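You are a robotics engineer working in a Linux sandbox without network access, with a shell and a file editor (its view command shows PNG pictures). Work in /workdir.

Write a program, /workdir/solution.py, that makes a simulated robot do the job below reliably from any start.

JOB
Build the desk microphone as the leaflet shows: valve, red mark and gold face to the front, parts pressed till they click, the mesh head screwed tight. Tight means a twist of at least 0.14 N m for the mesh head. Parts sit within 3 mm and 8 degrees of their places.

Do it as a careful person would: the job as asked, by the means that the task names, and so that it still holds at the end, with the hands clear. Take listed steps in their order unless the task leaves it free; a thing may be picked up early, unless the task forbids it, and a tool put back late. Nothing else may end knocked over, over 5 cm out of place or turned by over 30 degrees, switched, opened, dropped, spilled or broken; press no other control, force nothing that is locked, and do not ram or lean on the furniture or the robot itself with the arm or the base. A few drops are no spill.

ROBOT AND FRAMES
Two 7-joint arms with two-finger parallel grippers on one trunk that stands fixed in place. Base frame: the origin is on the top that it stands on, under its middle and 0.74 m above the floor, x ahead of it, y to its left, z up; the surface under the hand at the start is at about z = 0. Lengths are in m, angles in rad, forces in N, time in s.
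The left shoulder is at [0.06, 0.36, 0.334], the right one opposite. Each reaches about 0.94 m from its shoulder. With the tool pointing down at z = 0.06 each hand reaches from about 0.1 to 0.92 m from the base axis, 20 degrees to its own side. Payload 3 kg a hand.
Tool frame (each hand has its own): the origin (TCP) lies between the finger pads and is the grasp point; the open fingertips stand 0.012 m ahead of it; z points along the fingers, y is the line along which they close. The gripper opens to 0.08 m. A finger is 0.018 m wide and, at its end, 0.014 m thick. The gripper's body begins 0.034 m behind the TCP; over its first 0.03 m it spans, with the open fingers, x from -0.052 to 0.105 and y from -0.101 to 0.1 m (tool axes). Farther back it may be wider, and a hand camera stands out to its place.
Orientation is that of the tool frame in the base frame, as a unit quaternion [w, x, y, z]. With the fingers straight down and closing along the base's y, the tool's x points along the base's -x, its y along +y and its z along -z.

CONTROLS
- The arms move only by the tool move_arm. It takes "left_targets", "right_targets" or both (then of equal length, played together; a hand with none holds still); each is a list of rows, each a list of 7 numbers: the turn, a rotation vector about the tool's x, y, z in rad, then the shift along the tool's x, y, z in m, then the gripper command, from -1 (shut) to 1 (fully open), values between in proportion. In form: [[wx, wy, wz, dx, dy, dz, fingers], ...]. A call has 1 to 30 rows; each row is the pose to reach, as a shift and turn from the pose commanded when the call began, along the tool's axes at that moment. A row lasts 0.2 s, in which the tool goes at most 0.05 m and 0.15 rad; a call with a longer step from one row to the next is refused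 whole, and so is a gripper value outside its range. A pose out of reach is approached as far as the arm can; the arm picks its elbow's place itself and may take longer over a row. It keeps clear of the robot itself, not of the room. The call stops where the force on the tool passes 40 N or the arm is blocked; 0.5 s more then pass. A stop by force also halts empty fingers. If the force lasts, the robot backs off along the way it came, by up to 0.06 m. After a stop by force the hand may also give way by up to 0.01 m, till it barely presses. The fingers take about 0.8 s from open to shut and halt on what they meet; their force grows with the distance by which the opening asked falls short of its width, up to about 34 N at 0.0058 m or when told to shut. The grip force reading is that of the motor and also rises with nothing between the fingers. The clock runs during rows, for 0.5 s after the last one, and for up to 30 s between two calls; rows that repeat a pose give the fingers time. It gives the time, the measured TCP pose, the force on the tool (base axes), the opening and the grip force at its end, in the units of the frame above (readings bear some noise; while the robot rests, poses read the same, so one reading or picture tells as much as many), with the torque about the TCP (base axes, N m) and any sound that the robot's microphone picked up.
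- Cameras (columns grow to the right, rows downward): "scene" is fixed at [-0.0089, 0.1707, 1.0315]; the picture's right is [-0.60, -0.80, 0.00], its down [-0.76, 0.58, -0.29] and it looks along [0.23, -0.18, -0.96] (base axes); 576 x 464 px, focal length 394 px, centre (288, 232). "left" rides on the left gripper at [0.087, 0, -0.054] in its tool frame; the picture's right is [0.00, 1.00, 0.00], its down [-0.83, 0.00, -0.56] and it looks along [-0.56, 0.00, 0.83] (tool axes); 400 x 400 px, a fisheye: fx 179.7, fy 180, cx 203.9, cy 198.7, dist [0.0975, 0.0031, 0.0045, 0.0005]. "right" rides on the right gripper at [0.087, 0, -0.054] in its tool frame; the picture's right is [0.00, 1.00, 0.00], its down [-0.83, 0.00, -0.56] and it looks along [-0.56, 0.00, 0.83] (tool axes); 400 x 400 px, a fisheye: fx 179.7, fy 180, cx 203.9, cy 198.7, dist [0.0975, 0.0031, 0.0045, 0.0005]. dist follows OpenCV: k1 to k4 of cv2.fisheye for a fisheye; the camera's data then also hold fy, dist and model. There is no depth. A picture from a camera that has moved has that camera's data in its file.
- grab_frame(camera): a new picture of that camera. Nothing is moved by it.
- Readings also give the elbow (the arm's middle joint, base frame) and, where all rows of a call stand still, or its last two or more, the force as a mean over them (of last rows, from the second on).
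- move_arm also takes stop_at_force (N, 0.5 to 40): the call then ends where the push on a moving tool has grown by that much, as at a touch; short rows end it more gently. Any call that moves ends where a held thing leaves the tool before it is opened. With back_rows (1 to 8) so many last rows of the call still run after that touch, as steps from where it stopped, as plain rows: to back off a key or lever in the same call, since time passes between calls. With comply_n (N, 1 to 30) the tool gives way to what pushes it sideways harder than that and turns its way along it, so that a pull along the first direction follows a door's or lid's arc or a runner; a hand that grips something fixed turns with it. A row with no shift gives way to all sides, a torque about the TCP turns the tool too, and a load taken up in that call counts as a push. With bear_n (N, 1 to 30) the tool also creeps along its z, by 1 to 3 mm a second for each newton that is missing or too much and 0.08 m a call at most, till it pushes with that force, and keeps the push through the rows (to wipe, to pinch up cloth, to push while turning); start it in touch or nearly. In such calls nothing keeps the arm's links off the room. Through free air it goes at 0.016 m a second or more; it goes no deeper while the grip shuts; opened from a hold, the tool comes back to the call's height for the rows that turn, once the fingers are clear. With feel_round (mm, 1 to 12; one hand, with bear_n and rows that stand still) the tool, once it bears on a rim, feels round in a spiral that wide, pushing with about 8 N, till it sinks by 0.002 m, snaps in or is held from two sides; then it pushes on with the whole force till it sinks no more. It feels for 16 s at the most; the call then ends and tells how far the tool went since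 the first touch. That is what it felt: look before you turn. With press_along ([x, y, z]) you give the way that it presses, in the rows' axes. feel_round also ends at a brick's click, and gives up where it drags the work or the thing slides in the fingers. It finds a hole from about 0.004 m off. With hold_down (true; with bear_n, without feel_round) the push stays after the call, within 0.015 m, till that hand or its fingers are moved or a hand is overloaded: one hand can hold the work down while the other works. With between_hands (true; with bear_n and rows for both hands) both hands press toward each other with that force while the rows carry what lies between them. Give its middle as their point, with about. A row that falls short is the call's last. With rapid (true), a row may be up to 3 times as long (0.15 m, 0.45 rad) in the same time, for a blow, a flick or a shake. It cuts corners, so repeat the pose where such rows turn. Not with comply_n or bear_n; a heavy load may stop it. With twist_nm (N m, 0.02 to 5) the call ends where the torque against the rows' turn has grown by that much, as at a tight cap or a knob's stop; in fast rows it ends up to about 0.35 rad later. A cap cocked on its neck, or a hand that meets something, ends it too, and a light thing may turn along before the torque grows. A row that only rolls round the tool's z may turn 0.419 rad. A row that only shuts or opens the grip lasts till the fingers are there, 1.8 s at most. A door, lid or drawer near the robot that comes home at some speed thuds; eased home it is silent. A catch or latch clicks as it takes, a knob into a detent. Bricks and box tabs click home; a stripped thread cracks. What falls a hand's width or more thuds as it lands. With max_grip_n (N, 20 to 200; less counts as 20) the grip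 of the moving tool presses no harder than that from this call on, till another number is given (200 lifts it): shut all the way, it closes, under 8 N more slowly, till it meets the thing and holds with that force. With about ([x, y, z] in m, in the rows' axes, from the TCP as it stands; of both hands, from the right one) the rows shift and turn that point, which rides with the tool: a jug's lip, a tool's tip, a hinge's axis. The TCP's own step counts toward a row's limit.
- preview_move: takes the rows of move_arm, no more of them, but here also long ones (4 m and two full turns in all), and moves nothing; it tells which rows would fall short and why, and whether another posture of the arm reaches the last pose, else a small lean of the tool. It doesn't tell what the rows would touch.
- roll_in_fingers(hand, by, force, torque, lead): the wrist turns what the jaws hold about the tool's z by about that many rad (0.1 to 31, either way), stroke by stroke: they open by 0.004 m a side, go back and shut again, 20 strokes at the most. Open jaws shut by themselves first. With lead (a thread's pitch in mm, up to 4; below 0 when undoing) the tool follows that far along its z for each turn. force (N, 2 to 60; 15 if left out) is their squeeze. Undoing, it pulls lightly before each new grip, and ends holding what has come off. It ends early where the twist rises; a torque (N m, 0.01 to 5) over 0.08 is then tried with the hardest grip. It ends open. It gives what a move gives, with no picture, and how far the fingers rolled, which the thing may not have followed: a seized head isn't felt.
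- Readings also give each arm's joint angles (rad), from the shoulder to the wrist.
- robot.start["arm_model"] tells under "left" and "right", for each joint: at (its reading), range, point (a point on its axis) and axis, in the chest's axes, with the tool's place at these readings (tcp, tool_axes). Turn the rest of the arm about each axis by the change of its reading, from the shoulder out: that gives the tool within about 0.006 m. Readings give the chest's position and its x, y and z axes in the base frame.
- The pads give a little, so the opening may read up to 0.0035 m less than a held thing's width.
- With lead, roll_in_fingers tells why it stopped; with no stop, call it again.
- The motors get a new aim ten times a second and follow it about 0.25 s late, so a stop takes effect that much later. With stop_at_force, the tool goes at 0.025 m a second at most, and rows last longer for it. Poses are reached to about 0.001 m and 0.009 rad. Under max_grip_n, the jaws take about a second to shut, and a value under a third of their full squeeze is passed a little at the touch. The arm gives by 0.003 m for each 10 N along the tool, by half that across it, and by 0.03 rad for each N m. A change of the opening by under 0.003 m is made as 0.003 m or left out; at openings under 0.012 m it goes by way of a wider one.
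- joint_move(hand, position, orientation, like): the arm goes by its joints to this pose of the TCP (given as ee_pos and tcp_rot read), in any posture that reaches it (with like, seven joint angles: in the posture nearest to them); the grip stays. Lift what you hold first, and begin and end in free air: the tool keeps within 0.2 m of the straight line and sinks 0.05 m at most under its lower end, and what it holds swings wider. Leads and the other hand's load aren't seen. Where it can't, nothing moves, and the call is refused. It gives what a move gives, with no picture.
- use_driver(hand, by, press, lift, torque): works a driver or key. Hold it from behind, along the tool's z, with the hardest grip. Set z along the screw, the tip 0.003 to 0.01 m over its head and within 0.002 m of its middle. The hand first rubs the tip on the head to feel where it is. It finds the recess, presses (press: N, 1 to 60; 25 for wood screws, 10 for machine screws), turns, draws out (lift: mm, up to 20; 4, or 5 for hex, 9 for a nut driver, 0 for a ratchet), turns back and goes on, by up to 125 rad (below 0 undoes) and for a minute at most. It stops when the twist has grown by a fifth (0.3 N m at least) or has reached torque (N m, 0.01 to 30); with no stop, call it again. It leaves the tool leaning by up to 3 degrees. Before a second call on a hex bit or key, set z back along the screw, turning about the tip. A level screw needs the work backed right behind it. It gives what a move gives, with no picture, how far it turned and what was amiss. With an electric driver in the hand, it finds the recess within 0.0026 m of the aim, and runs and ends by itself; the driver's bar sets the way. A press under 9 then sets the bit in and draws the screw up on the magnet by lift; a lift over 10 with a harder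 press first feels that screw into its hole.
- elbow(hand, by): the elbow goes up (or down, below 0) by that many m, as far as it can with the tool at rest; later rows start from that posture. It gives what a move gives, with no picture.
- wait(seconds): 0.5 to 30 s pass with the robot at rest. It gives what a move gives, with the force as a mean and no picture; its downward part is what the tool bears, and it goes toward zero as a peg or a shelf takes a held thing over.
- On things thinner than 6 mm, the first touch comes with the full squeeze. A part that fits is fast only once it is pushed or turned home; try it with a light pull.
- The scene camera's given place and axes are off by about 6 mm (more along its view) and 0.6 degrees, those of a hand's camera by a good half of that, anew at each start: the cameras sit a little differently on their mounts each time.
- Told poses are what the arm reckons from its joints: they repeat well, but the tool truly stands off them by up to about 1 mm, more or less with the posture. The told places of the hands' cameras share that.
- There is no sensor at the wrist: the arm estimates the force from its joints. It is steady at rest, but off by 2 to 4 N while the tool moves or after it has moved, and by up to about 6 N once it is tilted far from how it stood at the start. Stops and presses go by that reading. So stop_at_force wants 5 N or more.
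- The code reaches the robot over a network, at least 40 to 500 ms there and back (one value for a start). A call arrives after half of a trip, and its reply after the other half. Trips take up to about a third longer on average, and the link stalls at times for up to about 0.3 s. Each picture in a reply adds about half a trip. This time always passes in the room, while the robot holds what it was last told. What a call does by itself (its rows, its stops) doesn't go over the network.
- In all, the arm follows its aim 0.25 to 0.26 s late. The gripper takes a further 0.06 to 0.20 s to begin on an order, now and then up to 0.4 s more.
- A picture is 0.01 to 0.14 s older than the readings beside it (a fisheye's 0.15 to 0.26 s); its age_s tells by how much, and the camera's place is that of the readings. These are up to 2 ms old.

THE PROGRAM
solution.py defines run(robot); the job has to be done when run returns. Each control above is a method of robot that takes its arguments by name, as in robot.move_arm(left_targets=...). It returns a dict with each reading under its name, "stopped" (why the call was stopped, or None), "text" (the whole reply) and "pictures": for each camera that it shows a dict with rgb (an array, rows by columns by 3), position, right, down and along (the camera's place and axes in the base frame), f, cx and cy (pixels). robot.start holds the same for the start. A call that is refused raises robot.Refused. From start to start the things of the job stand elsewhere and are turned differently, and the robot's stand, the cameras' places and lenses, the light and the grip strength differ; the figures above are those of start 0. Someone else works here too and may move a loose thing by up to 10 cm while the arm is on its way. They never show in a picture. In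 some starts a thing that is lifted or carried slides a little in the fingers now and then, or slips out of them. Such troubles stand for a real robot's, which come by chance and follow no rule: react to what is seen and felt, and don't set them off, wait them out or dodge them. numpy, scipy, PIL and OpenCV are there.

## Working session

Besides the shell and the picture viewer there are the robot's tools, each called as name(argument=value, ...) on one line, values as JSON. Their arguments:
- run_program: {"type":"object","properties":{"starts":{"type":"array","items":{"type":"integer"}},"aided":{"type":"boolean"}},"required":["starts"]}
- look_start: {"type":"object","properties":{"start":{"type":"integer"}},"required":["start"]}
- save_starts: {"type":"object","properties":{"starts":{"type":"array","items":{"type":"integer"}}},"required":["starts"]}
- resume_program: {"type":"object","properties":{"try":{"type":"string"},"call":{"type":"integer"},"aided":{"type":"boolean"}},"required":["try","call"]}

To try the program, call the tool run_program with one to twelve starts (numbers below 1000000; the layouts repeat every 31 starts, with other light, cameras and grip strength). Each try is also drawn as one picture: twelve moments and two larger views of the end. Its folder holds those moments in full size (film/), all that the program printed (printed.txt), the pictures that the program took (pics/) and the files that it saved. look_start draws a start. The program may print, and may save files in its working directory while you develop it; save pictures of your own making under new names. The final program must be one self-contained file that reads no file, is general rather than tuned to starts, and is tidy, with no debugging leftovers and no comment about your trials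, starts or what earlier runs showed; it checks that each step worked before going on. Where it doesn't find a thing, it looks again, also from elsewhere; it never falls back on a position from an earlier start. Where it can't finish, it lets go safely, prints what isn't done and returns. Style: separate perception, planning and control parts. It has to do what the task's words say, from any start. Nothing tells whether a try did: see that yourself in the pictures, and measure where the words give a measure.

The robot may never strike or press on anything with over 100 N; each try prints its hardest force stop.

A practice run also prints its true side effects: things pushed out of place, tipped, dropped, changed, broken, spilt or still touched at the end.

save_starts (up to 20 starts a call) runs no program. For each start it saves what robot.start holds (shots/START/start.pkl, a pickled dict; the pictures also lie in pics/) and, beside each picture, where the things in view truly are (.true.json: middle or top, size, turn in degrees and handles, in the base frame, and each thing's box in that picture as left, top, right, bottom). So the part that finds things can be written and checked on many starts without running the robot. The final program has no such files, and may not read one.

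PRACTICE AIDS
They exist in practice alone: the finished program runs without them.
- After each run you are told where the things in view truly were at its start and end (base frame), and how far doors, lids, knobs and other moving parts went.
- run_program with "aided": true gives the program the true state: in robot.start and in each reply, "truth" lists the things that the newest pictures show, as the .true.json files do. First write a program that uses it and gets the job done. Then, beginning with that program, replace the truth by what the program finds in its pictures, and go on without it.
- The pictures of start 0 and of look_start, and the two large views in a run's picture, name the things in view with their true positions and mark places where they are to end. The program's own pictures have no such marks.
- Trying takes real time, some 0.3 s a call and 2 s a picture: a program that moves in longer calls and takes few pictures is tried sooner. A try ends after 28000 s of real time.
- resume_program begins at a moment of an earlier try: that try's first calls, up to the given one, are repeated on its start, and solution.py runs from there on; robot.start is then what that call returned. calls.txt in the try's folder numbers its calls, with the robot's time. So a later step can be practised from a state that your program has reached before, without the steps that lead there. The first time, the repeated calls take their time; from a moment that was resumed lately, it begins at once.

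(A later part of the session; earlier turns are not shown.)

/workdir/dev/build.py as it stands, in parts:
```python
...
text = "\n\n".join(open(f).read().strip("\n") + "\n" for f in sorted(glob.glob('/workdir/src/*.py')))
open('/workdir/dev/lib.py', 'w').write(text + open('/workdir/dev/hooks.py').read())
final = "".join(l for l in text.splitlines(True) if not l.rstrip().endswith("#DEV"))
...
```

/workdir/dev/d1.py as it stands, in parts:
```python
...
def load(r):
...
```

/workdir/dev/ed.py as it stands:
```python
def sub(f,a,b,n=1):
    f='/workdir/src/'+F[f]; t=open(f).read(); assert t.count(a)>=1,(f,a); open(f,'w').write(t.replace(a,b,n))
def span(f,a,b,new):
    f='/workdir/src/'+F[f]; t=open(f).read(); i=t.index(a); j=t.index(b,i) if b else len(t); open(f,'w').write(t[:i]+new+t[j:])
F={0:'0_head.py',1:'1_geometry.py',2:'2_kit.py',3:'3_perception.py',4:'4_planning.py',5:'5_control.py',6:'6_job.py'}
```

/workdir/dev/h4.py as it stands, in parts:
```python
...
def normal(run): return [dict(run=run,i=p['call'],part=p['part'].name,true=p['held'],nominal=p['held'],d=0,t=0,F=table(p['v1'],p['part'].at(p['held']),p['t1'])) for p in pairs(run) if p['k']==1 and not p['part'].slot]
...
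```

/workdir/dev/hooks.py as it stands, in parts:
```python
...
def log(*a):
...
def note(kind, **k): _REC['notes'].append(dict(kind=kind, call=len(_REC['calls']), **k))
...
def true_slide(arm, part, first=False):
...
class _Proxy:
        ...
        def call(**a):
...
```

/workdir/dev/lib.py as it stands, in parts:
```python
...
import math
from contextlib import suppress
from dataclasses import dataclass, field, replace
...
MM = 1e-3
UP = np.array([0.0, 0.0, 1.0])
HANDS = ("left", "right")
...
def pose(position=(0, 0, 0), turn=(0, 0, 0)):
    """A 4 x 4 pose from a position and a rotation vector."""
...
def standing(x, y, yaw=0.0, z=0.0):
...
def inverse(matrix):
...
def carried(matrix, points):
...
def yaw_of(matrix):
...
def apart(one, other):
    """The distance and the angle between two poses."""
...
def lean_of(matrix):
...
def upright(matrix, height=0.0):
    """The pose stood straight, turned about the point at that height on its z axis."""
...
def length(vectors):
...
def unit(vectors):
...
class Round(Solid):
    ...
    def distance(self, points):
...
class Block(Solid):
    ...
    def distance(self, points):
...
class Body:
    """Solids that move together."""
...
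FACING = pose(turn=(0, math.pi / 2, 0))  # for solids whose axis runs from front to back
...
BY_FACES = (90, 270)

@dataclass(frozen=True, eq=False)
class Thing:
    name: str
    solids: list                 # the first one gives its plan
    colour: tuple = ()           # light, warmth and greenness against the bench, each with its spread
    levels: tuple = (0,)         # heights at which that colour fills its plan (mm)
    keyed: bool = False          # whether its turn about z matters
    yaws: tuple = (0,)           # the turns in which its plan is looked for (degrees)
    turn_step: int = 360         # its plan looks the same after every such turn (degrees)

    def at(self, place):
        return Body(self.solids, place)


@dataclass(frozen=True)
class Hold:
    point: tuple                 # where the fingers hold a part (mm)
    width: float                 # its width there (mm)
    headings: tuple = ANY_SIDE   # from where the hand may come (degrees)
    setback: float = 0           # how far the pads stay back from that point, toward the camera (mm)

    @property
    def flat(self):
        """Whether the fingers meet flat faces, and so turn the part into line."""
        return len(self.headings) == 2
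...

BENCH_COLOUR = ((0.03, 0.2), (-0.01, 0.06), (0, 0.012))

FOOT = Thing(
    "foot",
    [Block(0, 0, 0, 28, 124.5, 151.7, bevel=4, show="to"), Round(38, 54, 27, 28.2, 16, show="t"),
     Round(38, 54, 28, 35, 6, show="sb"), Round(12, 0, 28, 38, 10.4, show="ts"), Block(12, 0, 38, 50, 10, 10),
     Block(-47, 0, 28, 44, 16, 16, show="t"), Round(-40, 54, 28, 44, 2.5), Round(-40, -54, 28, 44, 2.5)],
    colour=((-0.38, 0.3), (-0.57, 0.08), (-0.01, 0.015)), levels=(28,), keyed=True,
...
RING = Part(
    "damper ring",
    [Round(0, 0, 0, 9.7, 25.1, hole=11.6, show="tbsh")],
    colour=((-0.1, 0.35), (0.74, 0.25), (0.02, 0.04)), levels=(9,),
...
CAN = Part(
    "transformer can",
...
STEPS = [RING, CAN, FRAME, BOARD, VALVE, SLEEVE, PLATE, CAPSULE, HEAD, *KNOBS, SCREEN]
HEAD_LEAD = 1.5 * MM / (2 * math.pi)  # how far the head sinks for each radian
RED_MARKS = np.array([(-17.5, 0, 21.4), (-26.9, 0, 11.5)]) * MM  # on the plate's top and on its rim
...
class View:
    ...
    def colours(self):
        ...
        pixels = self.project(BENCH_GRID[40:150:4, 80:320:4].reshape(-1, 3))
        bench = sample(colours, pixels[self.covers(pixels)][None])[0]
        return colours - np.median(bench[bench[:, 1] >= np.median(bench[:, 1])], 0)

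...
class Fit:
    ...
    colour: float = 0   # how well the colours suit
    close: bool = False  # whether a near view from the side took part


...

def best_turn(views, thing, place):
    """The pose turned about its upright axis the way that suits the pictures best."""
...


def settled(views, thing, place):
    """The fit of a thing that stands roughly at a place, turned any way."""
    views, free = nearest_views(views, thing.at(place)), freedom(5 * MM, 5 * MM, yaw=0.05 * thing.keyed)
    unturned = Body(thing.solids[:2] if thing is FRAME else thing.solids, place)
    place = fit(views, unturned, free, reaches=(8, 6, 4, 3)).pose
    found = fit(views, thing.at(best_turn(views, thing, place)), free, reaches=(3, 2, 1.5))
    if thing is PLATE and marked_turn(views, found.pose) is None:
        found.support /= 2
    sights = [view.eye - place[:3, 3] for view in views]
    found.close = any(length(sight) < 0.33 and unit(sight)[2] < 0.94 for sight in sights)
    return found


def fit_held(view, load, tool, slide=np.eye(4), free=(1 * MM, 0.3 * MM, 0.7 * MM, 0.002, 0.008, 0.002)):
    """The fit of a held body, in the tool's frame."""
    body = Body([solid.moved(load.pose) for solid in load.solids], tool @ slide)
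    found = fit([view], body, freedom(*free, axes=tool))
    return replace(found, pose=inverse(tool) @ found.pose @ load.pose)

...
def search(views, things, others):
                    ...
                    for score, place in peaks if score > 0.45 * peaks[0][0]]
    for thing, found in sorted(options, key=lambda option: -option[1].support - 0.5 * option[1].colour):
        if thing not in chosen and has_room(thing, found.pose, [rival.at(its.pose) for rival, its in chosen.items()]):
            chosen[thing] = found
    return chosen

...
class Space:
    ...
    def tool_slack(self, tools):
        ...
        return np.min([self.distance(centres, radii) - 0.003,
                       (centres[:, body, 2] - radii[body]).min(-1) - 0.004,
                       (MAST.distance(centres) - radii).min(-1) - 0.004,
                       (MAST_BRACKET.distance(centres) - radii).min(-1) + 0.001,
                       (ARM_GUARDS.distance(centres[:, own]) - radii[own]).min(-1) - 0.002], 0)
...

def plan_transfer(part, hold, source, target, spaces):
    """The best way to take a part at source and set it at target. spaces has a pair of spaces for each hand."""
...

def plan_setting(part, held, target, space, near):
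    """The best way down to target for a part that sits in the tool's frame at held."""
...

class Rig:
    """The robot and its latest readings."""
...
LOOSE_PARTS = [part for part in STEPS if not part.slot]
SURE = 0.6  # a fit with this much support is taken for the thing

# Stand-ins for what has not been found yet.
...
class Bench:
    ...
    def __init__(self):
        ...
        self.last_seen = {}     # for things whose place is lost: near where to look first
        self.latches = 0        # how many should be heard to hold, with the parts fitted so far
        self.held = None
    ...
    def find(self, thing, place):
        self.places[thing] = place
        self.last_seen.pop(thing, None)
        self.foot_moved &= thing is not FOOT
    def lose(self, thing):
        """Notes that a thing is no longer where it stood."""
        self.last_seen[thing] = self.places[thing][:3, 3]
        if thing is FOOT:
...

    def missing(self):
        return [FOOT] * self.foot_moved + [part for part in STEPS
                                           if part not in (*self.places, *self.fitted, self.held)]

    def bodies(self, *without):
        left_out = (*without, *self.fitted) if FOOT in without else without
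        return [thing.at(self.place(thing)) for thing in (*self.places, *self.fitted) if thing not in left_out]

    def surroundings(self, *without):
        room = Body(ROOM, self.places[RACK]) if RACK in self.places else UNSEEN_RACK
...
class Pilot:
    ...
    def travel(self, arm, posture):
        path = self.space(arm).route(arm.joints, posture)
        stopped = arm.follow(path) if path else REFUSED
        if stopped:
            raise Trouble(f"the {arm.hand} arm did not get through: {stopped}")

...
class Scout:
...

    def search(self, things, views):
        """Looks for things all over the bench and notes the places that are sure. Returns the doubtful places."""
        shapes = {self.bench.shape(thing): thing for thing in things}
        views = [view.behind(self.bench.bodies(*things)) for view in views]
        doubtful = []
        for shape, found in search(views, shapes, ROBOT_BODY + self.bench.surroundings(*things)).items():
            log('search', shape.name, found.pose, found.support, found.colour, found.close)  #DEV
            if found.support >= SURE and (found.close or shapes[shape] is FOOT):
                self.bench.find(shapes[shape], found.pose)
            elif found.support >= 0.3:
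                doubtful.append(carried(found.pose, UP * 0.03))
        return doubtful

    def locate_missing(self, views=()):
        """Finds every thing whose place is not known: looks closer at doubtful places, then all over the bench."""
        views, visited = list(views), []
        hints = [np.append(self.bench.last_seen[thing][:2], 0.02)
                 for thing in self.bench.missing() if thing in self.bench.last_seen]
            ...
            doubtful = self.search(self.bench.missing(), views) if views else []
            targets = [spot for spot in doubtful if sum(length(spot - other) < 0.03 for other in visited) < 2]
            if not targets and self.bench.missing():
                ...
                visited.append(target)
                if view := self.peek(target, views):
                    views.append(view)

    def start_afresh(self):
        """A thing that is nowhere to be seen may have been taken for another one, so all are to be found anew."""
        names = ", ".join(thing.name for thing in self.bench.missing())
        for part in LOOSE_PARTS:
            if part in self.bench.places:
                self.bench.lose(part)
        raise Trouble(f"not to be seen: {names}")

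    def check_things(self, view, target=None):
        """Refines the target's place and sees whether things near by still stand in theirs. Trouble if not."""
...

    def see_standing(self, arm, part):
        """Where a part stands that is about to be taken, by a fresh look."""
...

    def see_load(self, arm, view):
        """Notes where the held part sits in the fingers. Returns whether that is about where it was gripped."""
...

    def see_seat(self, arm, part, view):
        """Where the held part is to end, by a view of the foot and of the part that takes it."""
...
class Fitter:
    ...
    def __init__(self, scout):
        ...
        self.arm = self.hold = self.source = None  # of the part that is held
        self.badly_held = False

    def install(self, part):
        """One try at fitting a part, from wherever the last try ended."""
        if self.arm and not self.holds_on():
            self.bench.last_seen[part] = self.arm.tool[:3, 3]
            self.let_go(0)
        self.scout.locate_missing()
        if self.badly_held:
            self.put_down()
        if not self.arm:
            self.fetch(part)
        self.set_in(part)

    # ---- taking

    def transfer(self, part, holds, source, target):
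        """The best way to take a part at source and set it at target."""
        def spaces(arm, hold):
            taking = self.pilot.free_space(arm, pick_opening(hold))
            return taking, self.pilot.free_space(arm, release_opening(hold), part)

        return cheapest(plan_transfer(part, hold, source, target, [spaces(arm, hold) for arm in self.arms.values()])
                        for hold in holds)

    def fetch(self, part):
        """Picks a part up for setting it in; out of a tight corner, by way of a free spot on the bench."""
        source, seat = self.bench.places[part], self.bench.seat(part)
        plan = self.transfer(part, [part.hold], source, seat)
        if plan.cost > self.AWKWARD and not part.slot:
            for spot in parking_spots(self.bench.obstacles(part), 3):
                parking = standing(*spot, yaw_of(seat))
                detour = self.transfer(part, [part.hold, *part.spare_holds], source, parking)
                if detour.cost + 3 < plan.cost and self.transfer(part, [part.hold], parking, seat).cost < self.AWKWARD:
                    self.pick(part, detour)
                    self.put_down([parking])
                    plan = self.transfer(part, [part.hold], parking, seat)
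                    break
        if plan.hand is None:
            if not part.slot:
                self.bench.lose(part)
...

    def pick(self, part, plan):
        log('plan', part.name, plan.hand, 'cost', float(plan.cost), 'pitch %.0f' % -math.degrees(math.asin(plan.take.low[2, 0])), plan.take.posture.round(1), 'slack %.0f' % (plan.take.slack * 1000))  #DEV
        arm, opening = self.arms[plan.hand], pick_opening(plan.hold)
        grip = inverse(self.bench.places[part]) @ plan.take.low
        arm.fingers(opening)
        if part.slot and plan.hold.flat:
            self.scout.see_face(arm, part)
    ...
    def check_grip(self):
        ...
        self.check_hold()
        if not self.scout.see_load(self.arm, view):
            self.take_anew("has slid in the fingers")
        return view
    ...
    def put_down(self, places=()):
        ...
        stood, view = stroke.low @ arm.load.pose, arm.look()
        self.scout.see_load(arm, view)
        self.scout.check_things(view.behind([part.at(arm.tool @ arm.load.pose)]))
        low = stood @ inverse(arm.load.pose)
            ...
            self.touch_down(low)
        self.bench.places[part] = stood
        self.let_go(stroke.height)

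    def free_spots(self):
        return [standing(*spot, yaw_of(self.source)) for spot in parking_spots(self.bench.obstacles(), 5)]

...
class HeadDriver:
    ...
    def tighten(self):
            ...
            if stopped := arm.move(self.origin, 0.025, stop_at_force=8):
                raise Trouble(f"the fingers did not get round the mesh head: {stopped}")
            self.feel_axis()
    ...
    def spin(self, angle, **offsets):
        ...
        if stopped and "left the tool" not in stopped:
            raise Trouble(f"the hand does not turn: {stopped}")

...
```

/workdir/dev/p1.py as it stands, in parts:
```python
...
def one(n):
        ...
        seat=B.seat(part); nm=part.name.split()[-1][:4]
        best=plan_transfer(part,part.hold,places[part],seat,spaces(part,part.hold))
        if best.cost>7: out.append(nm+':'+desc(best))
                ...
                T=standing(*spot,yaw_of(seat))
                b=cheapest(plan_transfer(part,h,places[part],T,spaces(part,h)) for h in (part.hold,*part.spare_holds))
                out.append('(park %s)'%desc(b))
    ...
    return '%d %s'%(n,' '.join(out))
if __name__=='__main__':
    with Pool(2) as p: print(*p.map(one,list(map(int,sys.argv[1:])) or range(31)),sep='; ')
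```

View /workdir/dev/m.png

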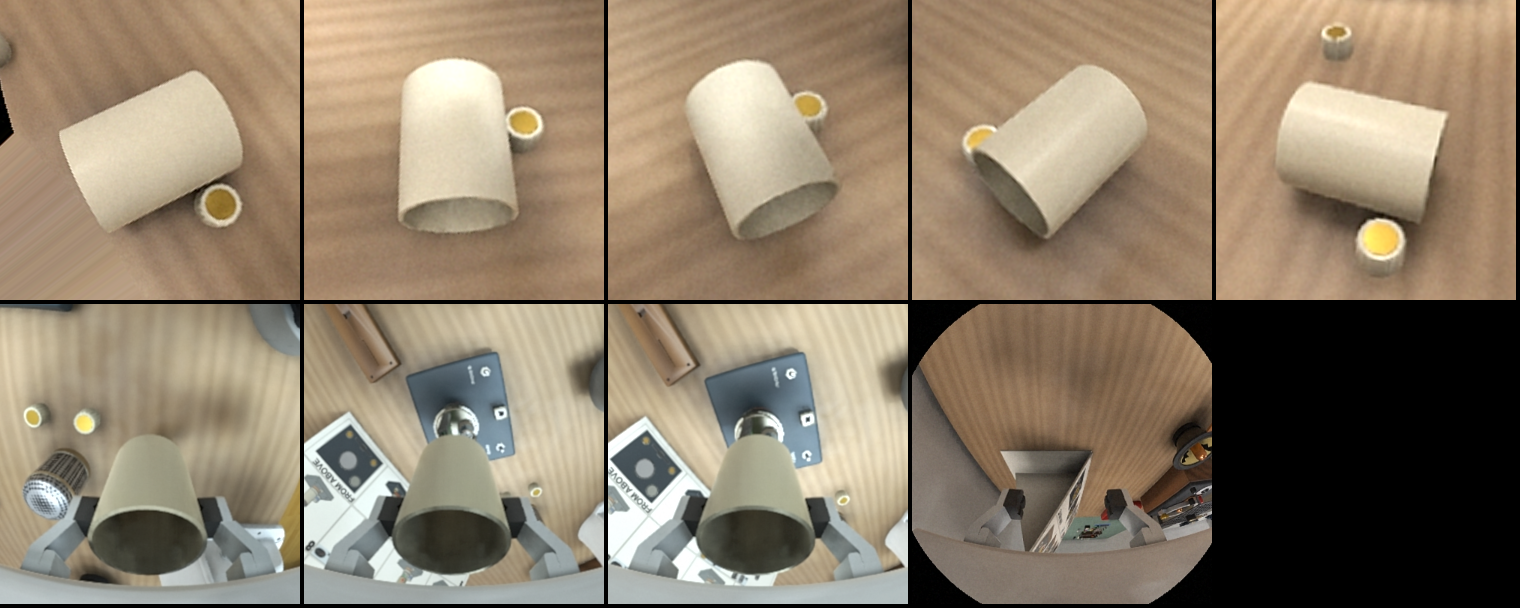

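```bash
cd /workdir/dev && python - <<'E'
from ed import *
# ---- kit
sub(2,'''    def at(self, place):
        return Body(self.solids, place)
''','''    def at(self, place):
        return Body(self.solids, place)

    @property
    def itself(self):
        """The thing as it stands upright."""
        return self
''')
sub(2,'''BENCH_COLOUR = (''','''@dataclass(frozen=True, eq=False)
class Fallen(Part):
    """A round part on its side, its top toward x."""
    part: Part = None
    rest: np.ndarray = None      # the part's pose in this one's frame

    @property
    def itself(self):
        return self.part


def fallen(part, height, radius):
    """The part as it lies after a fall. It is held across, near its top, or else by its ends."""
    rest = pose(np.array([-height / 2, 0, radius]) * MM) @ FACING
    level, toward_top = max(radius, 14), max(height / 2 - 18, 2)
    return Fallen(
        f"fallen {part.name}", [solid.moved(rest) for solid in part.solids], part.colour, levels=(radius,),
        keyed=True, yaws=tuple(range(0, 180, 30)), turn_step=20, entry=part.entry, part=part, rest=rest,
        hold=Hold((toward_top, 0, level), part.hold.width, (0, 180)),
        spare_holds=(Hold((-toward_top, 0, level), part.hold.width, (0, 180)),
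                     Hold((0, 0, max(level, 2 * radius - 10)), height, BY_FACES)))


BENCH_COLOUR = (''')
sub(2,'''HEAD_LEAD = ''','''FALLEN = [fallen(CAN, 32, 15.1), fallen(SLEEVE, 70, 27.1), fallen(HEAD, 62.5, 27),
          *(fallen(knob, 17, 11.1) for knob in KNOBS)]
HEAD_LEAD = ''')
# ---- perception
sub(3,'''        bench = sample(colours, pixels[self.covers(pixels)][None])[0]
''','''        pixels = pixels[self.covers(pixels)]
        bench = sample(colours, pixels[None])[0] if len(pixels) > 50 else colours[100:300:4, 100:300:4].reshape(-1, 3)
''')
sub(3,'''    close: bool = False  # whether a near view from the side took part
''','''    close: int = 0      # how many near views from the side took part

    @property
    def merit(self):
        return self.support + self.colour / 2
''')
span(3,'def settled(','def fit_held(','''def settled(views, thing, place):
    """The fit of a thing that stands roughly at a place, turned any way."""
    views, free = nearest_views(views, thing.at(place)), freedom(5 * MM, 5 * MM, yaw=0.05 * thing.keyed)
    if isinstance(thing, Fallen):
        place = best_turn(views, thing, place, freedom(5 * MM, 5 * MM, yaw=0.15), reaches=(8, 6, 4, 3, 2))
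    else:
        unturned = Body(thing.solids[:2] if thing is FRAME else thing.solids, place)
        place = best_turn(views, thing, fit(views, unturned, free, reaches=(8, 6, 4, 3)).pose)
    found = fit(views, thing.at(place), free, reaches=(3, 2, 1.5))
    if thing is PLATE and marked_turn(views, found.pose) is None:
        found.support /= 2
    sights = [view.eye - place[:3, 3] for view in views]
    found.close = sum(length(sight) < 0.33 and unit(sight)[2] < 0.94 for sight in sights)
    return found


''')
span(3,'def best_turn(','def settled(','''def best_turn(views, thing, place, free=freedom(2 * MM, 2 * MM, yaw=0.1), reaches=(3, 2)):
    """The pose turned about its upright axis the way that suits the pictures best."""
    if thing is PLATE:
        return place if (turned := marked_turn(views, place)) is None else turned
    fits = [fit(views, thing.at(place @ standing(0, 0, yaw)), free, reaches=reaches)
            for yaw in np.radians(np.arange(0, 360, thing.turn_step))]
    return max(fits, key=lambda found: found.support).pose


''')
span(3,'    for thing, found in sorted(options','    return chosen','''    for thing, found in sorted(options, key=lambda option: -option[1].merit):
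        rivals = [rival.at(its.pose) for rival, its in chosen.items()]
        if all(rival.itself is not thing.itself for rival in chosen) and has_room(thing, found.pose, rivals):
            chosen[thing] = found
''')
# ---- planning
sub(4,'''                       (centres[:, body, 2] - radii[body]).min(-1) - 0.004,
''','''                       (centres[:, body, 2] - radii[body]).min(-1) - 0.004,
                       20 * (centres[:, own, 2] - radii[own]).min(-1),
''')
span(4,'def plan_transfer(','def plan_setting(','''def plan_transfer(part, hold, source, targets, spaces):
    """The best way to take a part at source and set it at one of the targets, given two spaces for each hand."""
    best = Transfer()
    for pitch, (source_space, target_space) in itertools.product(PITCHES, spaces):
        if (lean_cost := 3 * pitch ** 2) >= best.cost:
            continue
        grips = [grip_pose(hold, heading, pitch) for heading in hold.headings]
        rise = max(0.05, LOOK_HEIGHT - (source @ grips[0])[2, 3])
        takes = [best_stroke(source_space, source @ grip, rise) for grip in grips]
        for target in targets:
            if cheapest(takes).cost + lean_cost >= best.cost:
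                break
            sets = [best_stroke(target_space, target @ grip, part.entry * MM + HOVER) for grip in grips]
            for take, set_down in zip(takes, sets) if part.keyed else itertools.product(takes, sets):
                if (cost := take.cost + set_down.cost + lean_cost) < best.cost:
                    cost += 0.08 * np.abs(take.posture - set_down.posture).sum()
                    best = cheapest([best, Transfer(source_space.hand, hold, take, target, cost)])
    return best


def righted(thing, spots, lean):
    """Poses of a fallen part in which it all but stands on a spot, and drops upright when let go."""
    rim = pose((thing.rest[2, 3], 0, 0))
    tipped = rim @ pose(turn=(0, lean, 0)) @ inverse(rim) @ inverse(thing.rest)
    return [standing(*spot, yaw) @ tipped for spot in spots for yaw in np.radians(np.arange(0, 360, 30))]


''')
# ---- job
sub(6,'''SURE = 0.6  # a fit with this much support is taken for the thing
''','''MOVABLE = [FOOT, *LOOSE_PARTS, *FALLEN]
''')
sub(6,'self.last_seen.pop(thing, None)','self.last_seen.pop(thing.itself, None)')
sub(6,'self.last_seen[thing] = self.places[thing][:3, 3]','self.last_seen[thing.itself] = self.places[thing][:3, 3]')
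span(6,'    def missing(self):','    def bodies(','''    def missing(self):
        known = [thing.itself for thing in (*self.places, *self.fitted, self.held) if thing]
        return [FOOT] * self.foot_moved + [part for part in STEPS if part not in known]

    def lying(self, part):
        """The part's fallen form if it lies on its side, else None."""
        return next((thing for thing in FALLEN if thing.part is part and thing in self.places), None)

''')
span(6,'    def search(self, things, views):','    def locate_missing(','''    def search(self, things, views):
        """Looks for things all over the bench and notes the places that are sure. Returns the doubtful places."""
        shapes = {self.bench.shape(thing): thing for thing in things}
        shapes.update({thing: thing for thing in FALLEN if thing.part in things and thing.part in self.bench.last_seen})
        views = [view.behind(self.bench.bodies(*things)) for view in views]
        doubtful = []
        for shape, found in search(views, shapes, ROBOT_BODY + self.bench.surroundings(*things)).items():
            log('search', shape.name, found.pose, found.support, found.colour, found.close)  #DEV
            views_needed = 0 if shapes[shape] is FOOT else 2 if shape.itself in self.bench.fell else 1
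            if (found.support >= 0.6 and found.close >= views_needed
                    or found.support >= 0.4 and found.merit >= 0.62 and found.close >= 3):
                self.bench.find(shapes[shape], found.pose)
            elif found.merit >= 0.42:
                doubtful.append(carried(found.pose, UP * 0.03))
        return doubtful

''')
sub(6,'''        shapes.update({thing: thing for thing in FALLEN if thing.part in things and thing.part in self.bench.last_seen})
''','''        shapes.update({thing: thing for thing in FALLEN if thing.part in things and thing.part in self.bench.fell})
''')
sub(6,'''        self.latches = 0        # how many''','''        self.fell = set()       # parts that may have fallen over
        self.latches = 0        # how many''')
sub(6,'''                if view := self.peek(target, views):
                    views.append(view)
''','''                if view := self.peek(target, views):
                    views.append(view)
                    self.drop_moved(view)
''')
sub(6,'''sum(length(spot - other) < 0.03 for other in visited) < 2]''','''sum(length(spot - other) < 0.03 for other in visited) < 3]''')
sub(6,'''        for part in LOOSE_PARTS:
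            if part in self.bench.places:
                self.bench.lose(part)
''','''        self.bench.fell.update(self.bench.missing())
        for thing in LOOSE_PARTS + FALLEN:
            if thing in self.bench.places:
                self.bench.lose(thing)
''')
span(6,'    def check_things(','    def see_standing(','''    def drop_moved(self, view, target=None):
        """Refines the target's place and forgets those of things near by that have left them. Returns these things."""
        moved = []
        for thing, place in self.bench.places.items():
            if thing not in MOVABLE or thing is not target and length(place[:3, 3] - view.eye) > 0.3:
                continue
            clear = view.behind(self.bench.bodies(thing) + [part.at(self.bench.place(part))
                                                            for part in self.bench.fitted if thing is FOOT])
            found = fit_near(clear, thing, place)
            in_sight = found.count >= 20 and clear.sees(carried(place, UP[None] * thing.levels[-1] * MM))[0]
            if thing is target or found.support < 0.3 and in_sight: log('   check', thing.name, found.pose, found.support, found.count)  #DEV
            if thing is target and found.support >= (0.45 if thing is FOOT else 0.33):
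                self.bench.places[thing] = best_turn([clear], thing, found.pose) if thing is PLATE else found.pose
            elif thing is target and found.count >= 12 or in_sight and found.support < 0.2:
                moved.append(thing)
        for thing in moved:
            self.bench.lose(thing)
        return [thing.itself for thing in moved]

    def check_things(self, view, target=None):
        """Refines the target's place. Trouble if it or a thing near by has been moved."""
        if moved := self.drop_moved(view, target):
            self.search(moved, [view])
            raise Trouble("no longer in its place: " + ", ".join(thing.name for thing in moved))

''')
sub(3,'def fit_held(','''def fit_near(view, thing, place):
    """The fit of a thing that should stand within a few millimetres of a place."""
    found = fit([view], thing.at(place), freedom(2 * MM, 2 * MM, yaw=0.03 * thing.keyed))
    if found.support >= 0.6:
        return found
    wider = fit([view], thing.at(place), freedom(4 * MM, 4 * MM, yaw=0.05 * thing.keyed), reaches=(8, 6, 4, 3, 2, 1.5))
    return wider if wider.support > max(found.support + 0.1, 0.5) else found


def fit_held(''')
span(6,'    def see_load(','    def see_seat(','''    def see_load(self, arm, view, margin):
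        """Notes where the held part sits in the fingers. Returns whether that is about where it was gripped.

        A slide counts as seen if it suits the view better by the margin.
        """
        part = self.bench.held
        note('load', part=part.name, hand=arm.hand, mount=arm.mount, held=arm.load.pose)  #DEV
        log('   TRUE SLIDE', true_slide(arm, part))  #DEV
        found = fit_held(view, arm.gripped, arm.tool)
        slid = found if part.slot else fit_slid(view, arm.gripped, arm.tool)
        log('   held', found.pose @ inverse(arm.gripped.pose), found.support, 'slid', inverse(found.pose) @ slid.pose, slid.support)  #DEV
        shift, turn = apart(slid.pose, found.pose)
        margin *= 0.7 if shift > 8 * MM else 1
        has_slid = slid.support >= max(found.support + margin, 0.55) and (shift > 2.5 * MM or turn > 0.09)
        if has_slid or found.support >= 0.35:
            arm.load = part.at(slid.pose if has_slid else found.pose)
        if part is PLATE:
            arm.load = PLATE.at(inverse(arm.tool) @ best_turn([view], PLATE, arm.tool @ arm.load.pose))
        return bool(part.slot) or not has_slid and found.support >= 0.5 - margin

''')
span(6,'        self.badly_held = False\n\n    def install','    def pick(','''        self.badly_held = False
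        self.slides = Counter()                    # how often each part has seemed to slide

    def install(self, part):
        """One try at fitting a part, from wherever the last try ended."""
        if self.arm and not self.holds_on():
            self.note_fall()
        self.scout.locate_missing()
        if self.badly_held:
            self.put_down()
        for _ in range(3):
            if lying := self.bench.lying(part):
                self.stand_up(lying)
                self.scout.locate_missing()
        if not self.arm:
            self.fetch(part)
        self.set_in(part)

    def note_fall(self):
        part = self.bench.held.itself
        self.bench.last_seen[part] = self.arm.tool[:3, 3]
        self.bench.fell.add(part)
        self.let_go(0)

    # ---- taking

    def transfer(self, part, holds, source, targets):
        """The best way to take a part at source and set it at one of the targets."""
        def spaces(arm, hold):
            taking = self.pilot.free_space(arm, pick_opening(hold))
            return taking, self.pilot.free_space(arm, release_opening(hold), part)

        return cheapest(plan_transfer(part, hold, source, targets, [spaces(arm, hold) for arm in self.arms.values()])
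                        for hold in holds)

    def fetch(self, part):
        """Picks a part up for setting it in; out of a tight corner, by way of a free spot on the bench."""
        if part not in self.bench.places:
            raise Trouble(f"the {part.name} does not stand upright")
        source, seat = self.bench.places[part], self.bench.seat(part)
        plan = self.transfer(part, [part.hold], source, [seat])
        if plan.cost > self.AWKWARD and not part.slot:
            for spot in parking_spots(self.bench.obstacles(part), 3):
                parking = standing(*spot, yaw_of(seat))
                detour = self.transfer(part, [part.hold, *part.spare_holds], source, [parking])
                if (detour.cost + 3 < plan.cost
                        and self.transfer(part, [part.hold], parking, [seat]).cost < self.AWKWARD):
                    self.pick(part, detour)
                    self.put_down([parking])
                    plan = self.transfer(part, [part.hold], parking, [seat])
                    break
        self.pick(part, plan)

    def stand_up(self, lying):
        """Stands a fallen part on a free spot. One that lies awkwardly for that is only laid there for now."""
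        source, spots = self.bench.places[lying], parking_spots(self.bench.obstacles(lying), 2)
        for lean in np.radians([8, 20]):
            plan = self.transfer(lying, [lying.hold], source, righted(lying, spots, lean))
            log('righting', float(plan.cost))  #DEV
            if plan.cost < 2 * self.AWKWARD:
                break
        else:
            laid = [standing(*spot, yaw) for spot in spots for yaw in np.radians([135, 225])]
            detour = self.transfer(lying, [lying.hold, *lying.spare_holds], source, laid)
            plan = detour if detour.cost + 6 < plan.cost else plan
        self.pick(lying, plan)
        self.put_down([plan.target])
        self.bench.lose(lying)

''')
sub(6,'''    def pick(self, part, plan):
''','''    def pick(self, part, plan):
        if plan.hand is None:
            if not part.slot:
                self.bench.lose(part)
            raise Trouble(f"neither hand can get at the {part.name}")
''')
sub(6,'''        if not self.scout.see_load(self.arm, view):
''','''        if not self.scout.see_load(self.arm, view, margin=0.2 + 0.06 * self.slides[self.bench.held]):
            self.slides[self.bench.held] += 1
''')
sub(6,'self.scout.see_load(arm, view)\n        self.scout.check_things(view.behind','self.scout.see_load(arm, view, margin=0.12 if self.badly_held else 0.2)\n        self.scout.check_things(view.behind')
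sub(6,'''        self.bench.places[part] = stood
        self.let_go(stroke.height)
''','''        self.bench.places[part] = stood
        if self.badly_held:
            self.bench.fell.add(part.itself)
        self.let_go(stroke.height)
''')
sub(0,'from contextlib import','from collections import Counter\nfrom contextlib import')
sub(6,'''        stopped = arm.follow(path) if path else REFUSED
''','''        path = fake_drop(self, arm, path)  #DEV
        stopped = arm.follow(path) if path else REFUSED
''')
sub(6,'''            raise Trouble(f"the {arm.hand} arm did not get through: {stopped}")''','''            raise Trouble(f"the {arm.hand} arm did not get through: {brief(stopped)}")''')
sub(6,'round the mesh head: {stopped}','round the mesh head: {brief(stopped)}')
sub(6,'the hand does not turn: {stopped}','the hand does not turn: {brief(stopped)}')
sub(5,'class Rig:','''def brief(stopped):
    """The gist of the robot's words on why it stopped."""
    return stopped.split(": ", 1)[-1].split(";")[0]


class Rig:''')
open('/workdir/dev/hooks.py','a').write('''DROP = 0; _DROPPED = set()
def fake_drop(pilot, arm, path):
    part = pilot.bench.held
    if not DROP or not arm.load or not path or part.slot or part.itself in _DROPPED or part.itself is not part: return path
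    _DROPPED.add(part); R = np.random.default_rng(int(abs(arm.tool[0, 3]) * 1e6))
    if R.random() > DROP * (0.4 if part in (RING, FRAME, PLATE) else 1): return path
    a, b = arm.joints, path[0]; s = R.uniform(0.05, 0.75); arm.swing(a + s * (b - a))
    way = (arm_frames(arm.hand, a + (s + 0.05) * (b - a))[TOOL] - arm.tool)[:3, 3]; v = R.uniform(0.01, 0.04); way = unit(way) * v
    T = [pose(way * k) @ arm.aim for k in (1, 2, 3)]; log('FAKE drop', part.name, 'from', arm.tool[:3, 3], 'speed', float(v * 5))
    arm.opening = arm.gap + 0.008; arm.play(T); arm.fingers(0); arm.rig.call('wait', seconds=1)
    log('FAKE fell', [(t['centre'], t.get('tilt')) for t in arm.rig.readings.get('truth') or () if t['name'].endswith(part.name[-4:])])
    raise Trouble('dropped')
''')
t=open('p1.py').read().replace('places[part],seat,','places[part],[seat],').replace('places[part],T,','places[part],[T],'); open('p1.py','w').write(t)
E
python build.py dev; cat sv.py | head -30
cat > p3.py <<'E'
"righting plans for random lying places"
from p1 import *
class A: 
    def __init__(s,h): s.hand=h; s.barred=[]
class Rg: arms={h:A(h) for h in HANDS}
def one(n):
    R=np.random.default_rng(n); out=[]
    for L in FALLEN[:4]:
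        B=bench(n)
        for p in STEPS[:STEPS.index(L.part)]: del B.places[p]; B.fitted[p]=pose(np.array(p.seat)*MM)
        src=B.places.pop(L.part); balls=filling_balls(L.at(np.eye(4)))
        for k in range(500):
            T=standing(*(src[:2,3]+R.normal(0,0.06,2)),R.uniform(0,6.28))
            if T[0,3]>0.05 and min((b.distance(carried(T,balls[:,:3]))-balls[:,3]).min() for b in B.surroundings()+ROBOT_BODY)>0: break
        B.places[L]=T; F=Fitter(Scout(Pilot(Rg,B))); steps=[]; t=time.time()
        F.pick=lambda part,plan: steps.append(plan); F.put_down=lambda p:None; B.lose=lambda x:None
        for k in range(3):
            F.stand_up(L); p=steps[-1]
            if p.hand is None or p.target[2,2]<0.9: break
            B.places[L]=p.target
        out.append(L.name[-4:]+':'+'>'.join('NONE(%.2f,%.2f)'%tuple(T[:2,3]) if p.hand is None else '%s%.0f/%.0f c%.0f'%(p.hand[0],-math.degrees(math.asin(p.take.low[2,0])),math.degrees(lean_of(p.target@L.rest)),p.cost) for p in steps)+' %.0fs'%(time.time()-t))
    return '%d %s'%(n,'  '.join(out))
if __name__=='__main__':
    with Pool(2) as p: print(*p.map(one,list(map(int,sys.argv[1:]))),sep='\n')
E
time python p3.py 0 1 2 3 4 5 6 7 8 9 10 11
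```

```text
2285 lines
"survey views of recorded runs"
import sys,glob,re; sys.path.insert(0,'/workdir/dev')
from rec import *
np.set_printoptions(precision=2,suppress=True,linewidth=170)
def survey_runs():
    out={}
    for f in sorted(glob.glob('/workdir/runs/*/log.txt')):
        t=open(f).read()
        if t.count('calibrated')>=2 and 'search' in t: out[f.split('/')[-2].split('start')[1]]=f.split('/')[-2]
    return list(out.values())
def survey_views(run):
    r=Rec(run); L=[l for l in r.R['log'] if 'calibrated' in l][:2]; last=int(L[-1].split()[0]); M={}
    for l in L:
        a=[np.array(x.split(),float) for x in re.findall(r'\[([^\]]*)\]',l)]; M[l.split()[3]]=pose(a[0]*MM,np.radians(a[1]))
    V=[r.view(i+1,M[c['args']['camera']]) for i,c in enumerate(r.calls[:last]) if c['name']=='grab_frame']
    st=int(run.split('start')[1]); tr=r.R['start'].get('truth')
    if not tr: tr=json.load(open(glob.glob(f'/workdir/shots/{st%31}/pics/*scene.true.json')[0]))
    if isinstance(tr,dict): tr=tr.get('things') or list(tr.values())[0]
    return V,tr
def true_places(tr):
    P={}; kn=list(KNOBS)
    for t in tr:
        T=standing(*t['centre'][:2],math.radians(t['yaw']+90))
        if 'knob' in t['name']: P[kn.pop(0)]=T
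        elif 'screen' in t['name']: P[RACK]=standing(t['centre'][0],t['centre'][1]+0.1)
        for k in [FOOT,LEAFLET,*LOOSE_PARTS]:
            if t['name'].endswith(k.name): P[k]=T
    return P
0  can:r0/90 c2>l20/20 c4 8s  eeve:r10/8 c3 1s  head:r0/20 c4 2s  knob:r25/20 c3 2s
1  can:r0/90 c2>r-40/20 c5 5s  eeve:NONE(0.20,0.34) 0s  head:r-10/20 c12 1s  knob:r25/20 c3 2s
2  can:r-10/90 c2>r-50/8 c7 2s  eeve:r0/90 c2>r10/8 c4 3s  head:r0/20 c2 1s  knob:r-40/20 c6 1s
3  can:r10/90 c2>l25/8 c10 1s  eeve:r-10/20 c4 1s  head:r-10/90 c2>r20/8 c3 3s  knob:r20/20 c4 3s
4  can:r0/90 c2>l-40/20 c5 2s  eeve:r20/8 c4 0s  head:r20/90 c2>r20/8 c3 1s  knob:r25/20 c4 2s
5  can:r10/90 c2>r0/90 c2>r0/90 c2 6s  eeve:r-10/90 c4>r10/8 c4 1s  head:r0/20 c3 2s  knob:r0/90 c2>r25/20 c5 6s
6  can:l30/8 c10 0s  eeve:r-10/20 c4 1s  head:r20/8 c3 1s  knob:r0/90 c2>r25/20 c5 2s
7  can:r-10/90 c2>r30/8 c7 1s  eeve:r10/8 c3 1s  head:l-40/8 c5 2s  knob:r20/20 c5 2s
8  can:r0/90 c2>r20/20 c4 4s  eeve:r10/90 c3>r20/8 c3 2s  head:r20/8 c3 1s  knob:r25/20 c3 2s
9  can:r0/90 c2>l-50/8 c11 4s  eeve:r0/8 c4 1s  head:r20/8 c3 1s  knob:NONE(0.25,0.01) 0s
10  can:NONE(0.32,0.04) 0s  eeve:r-20/20 c4 2s  head:r10/8 c3 1s  knob:l25/20 c4 2s
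11  can:r-10/90 c2>l-50/8 c8 1s  eeve:r20/8 c7 0s  head:r20/8 c3 1s  knob:r0/90 c2>r25/20 c4 5s
real	0m47.315s
user	1m31.407s
sys	0m0.823s
```

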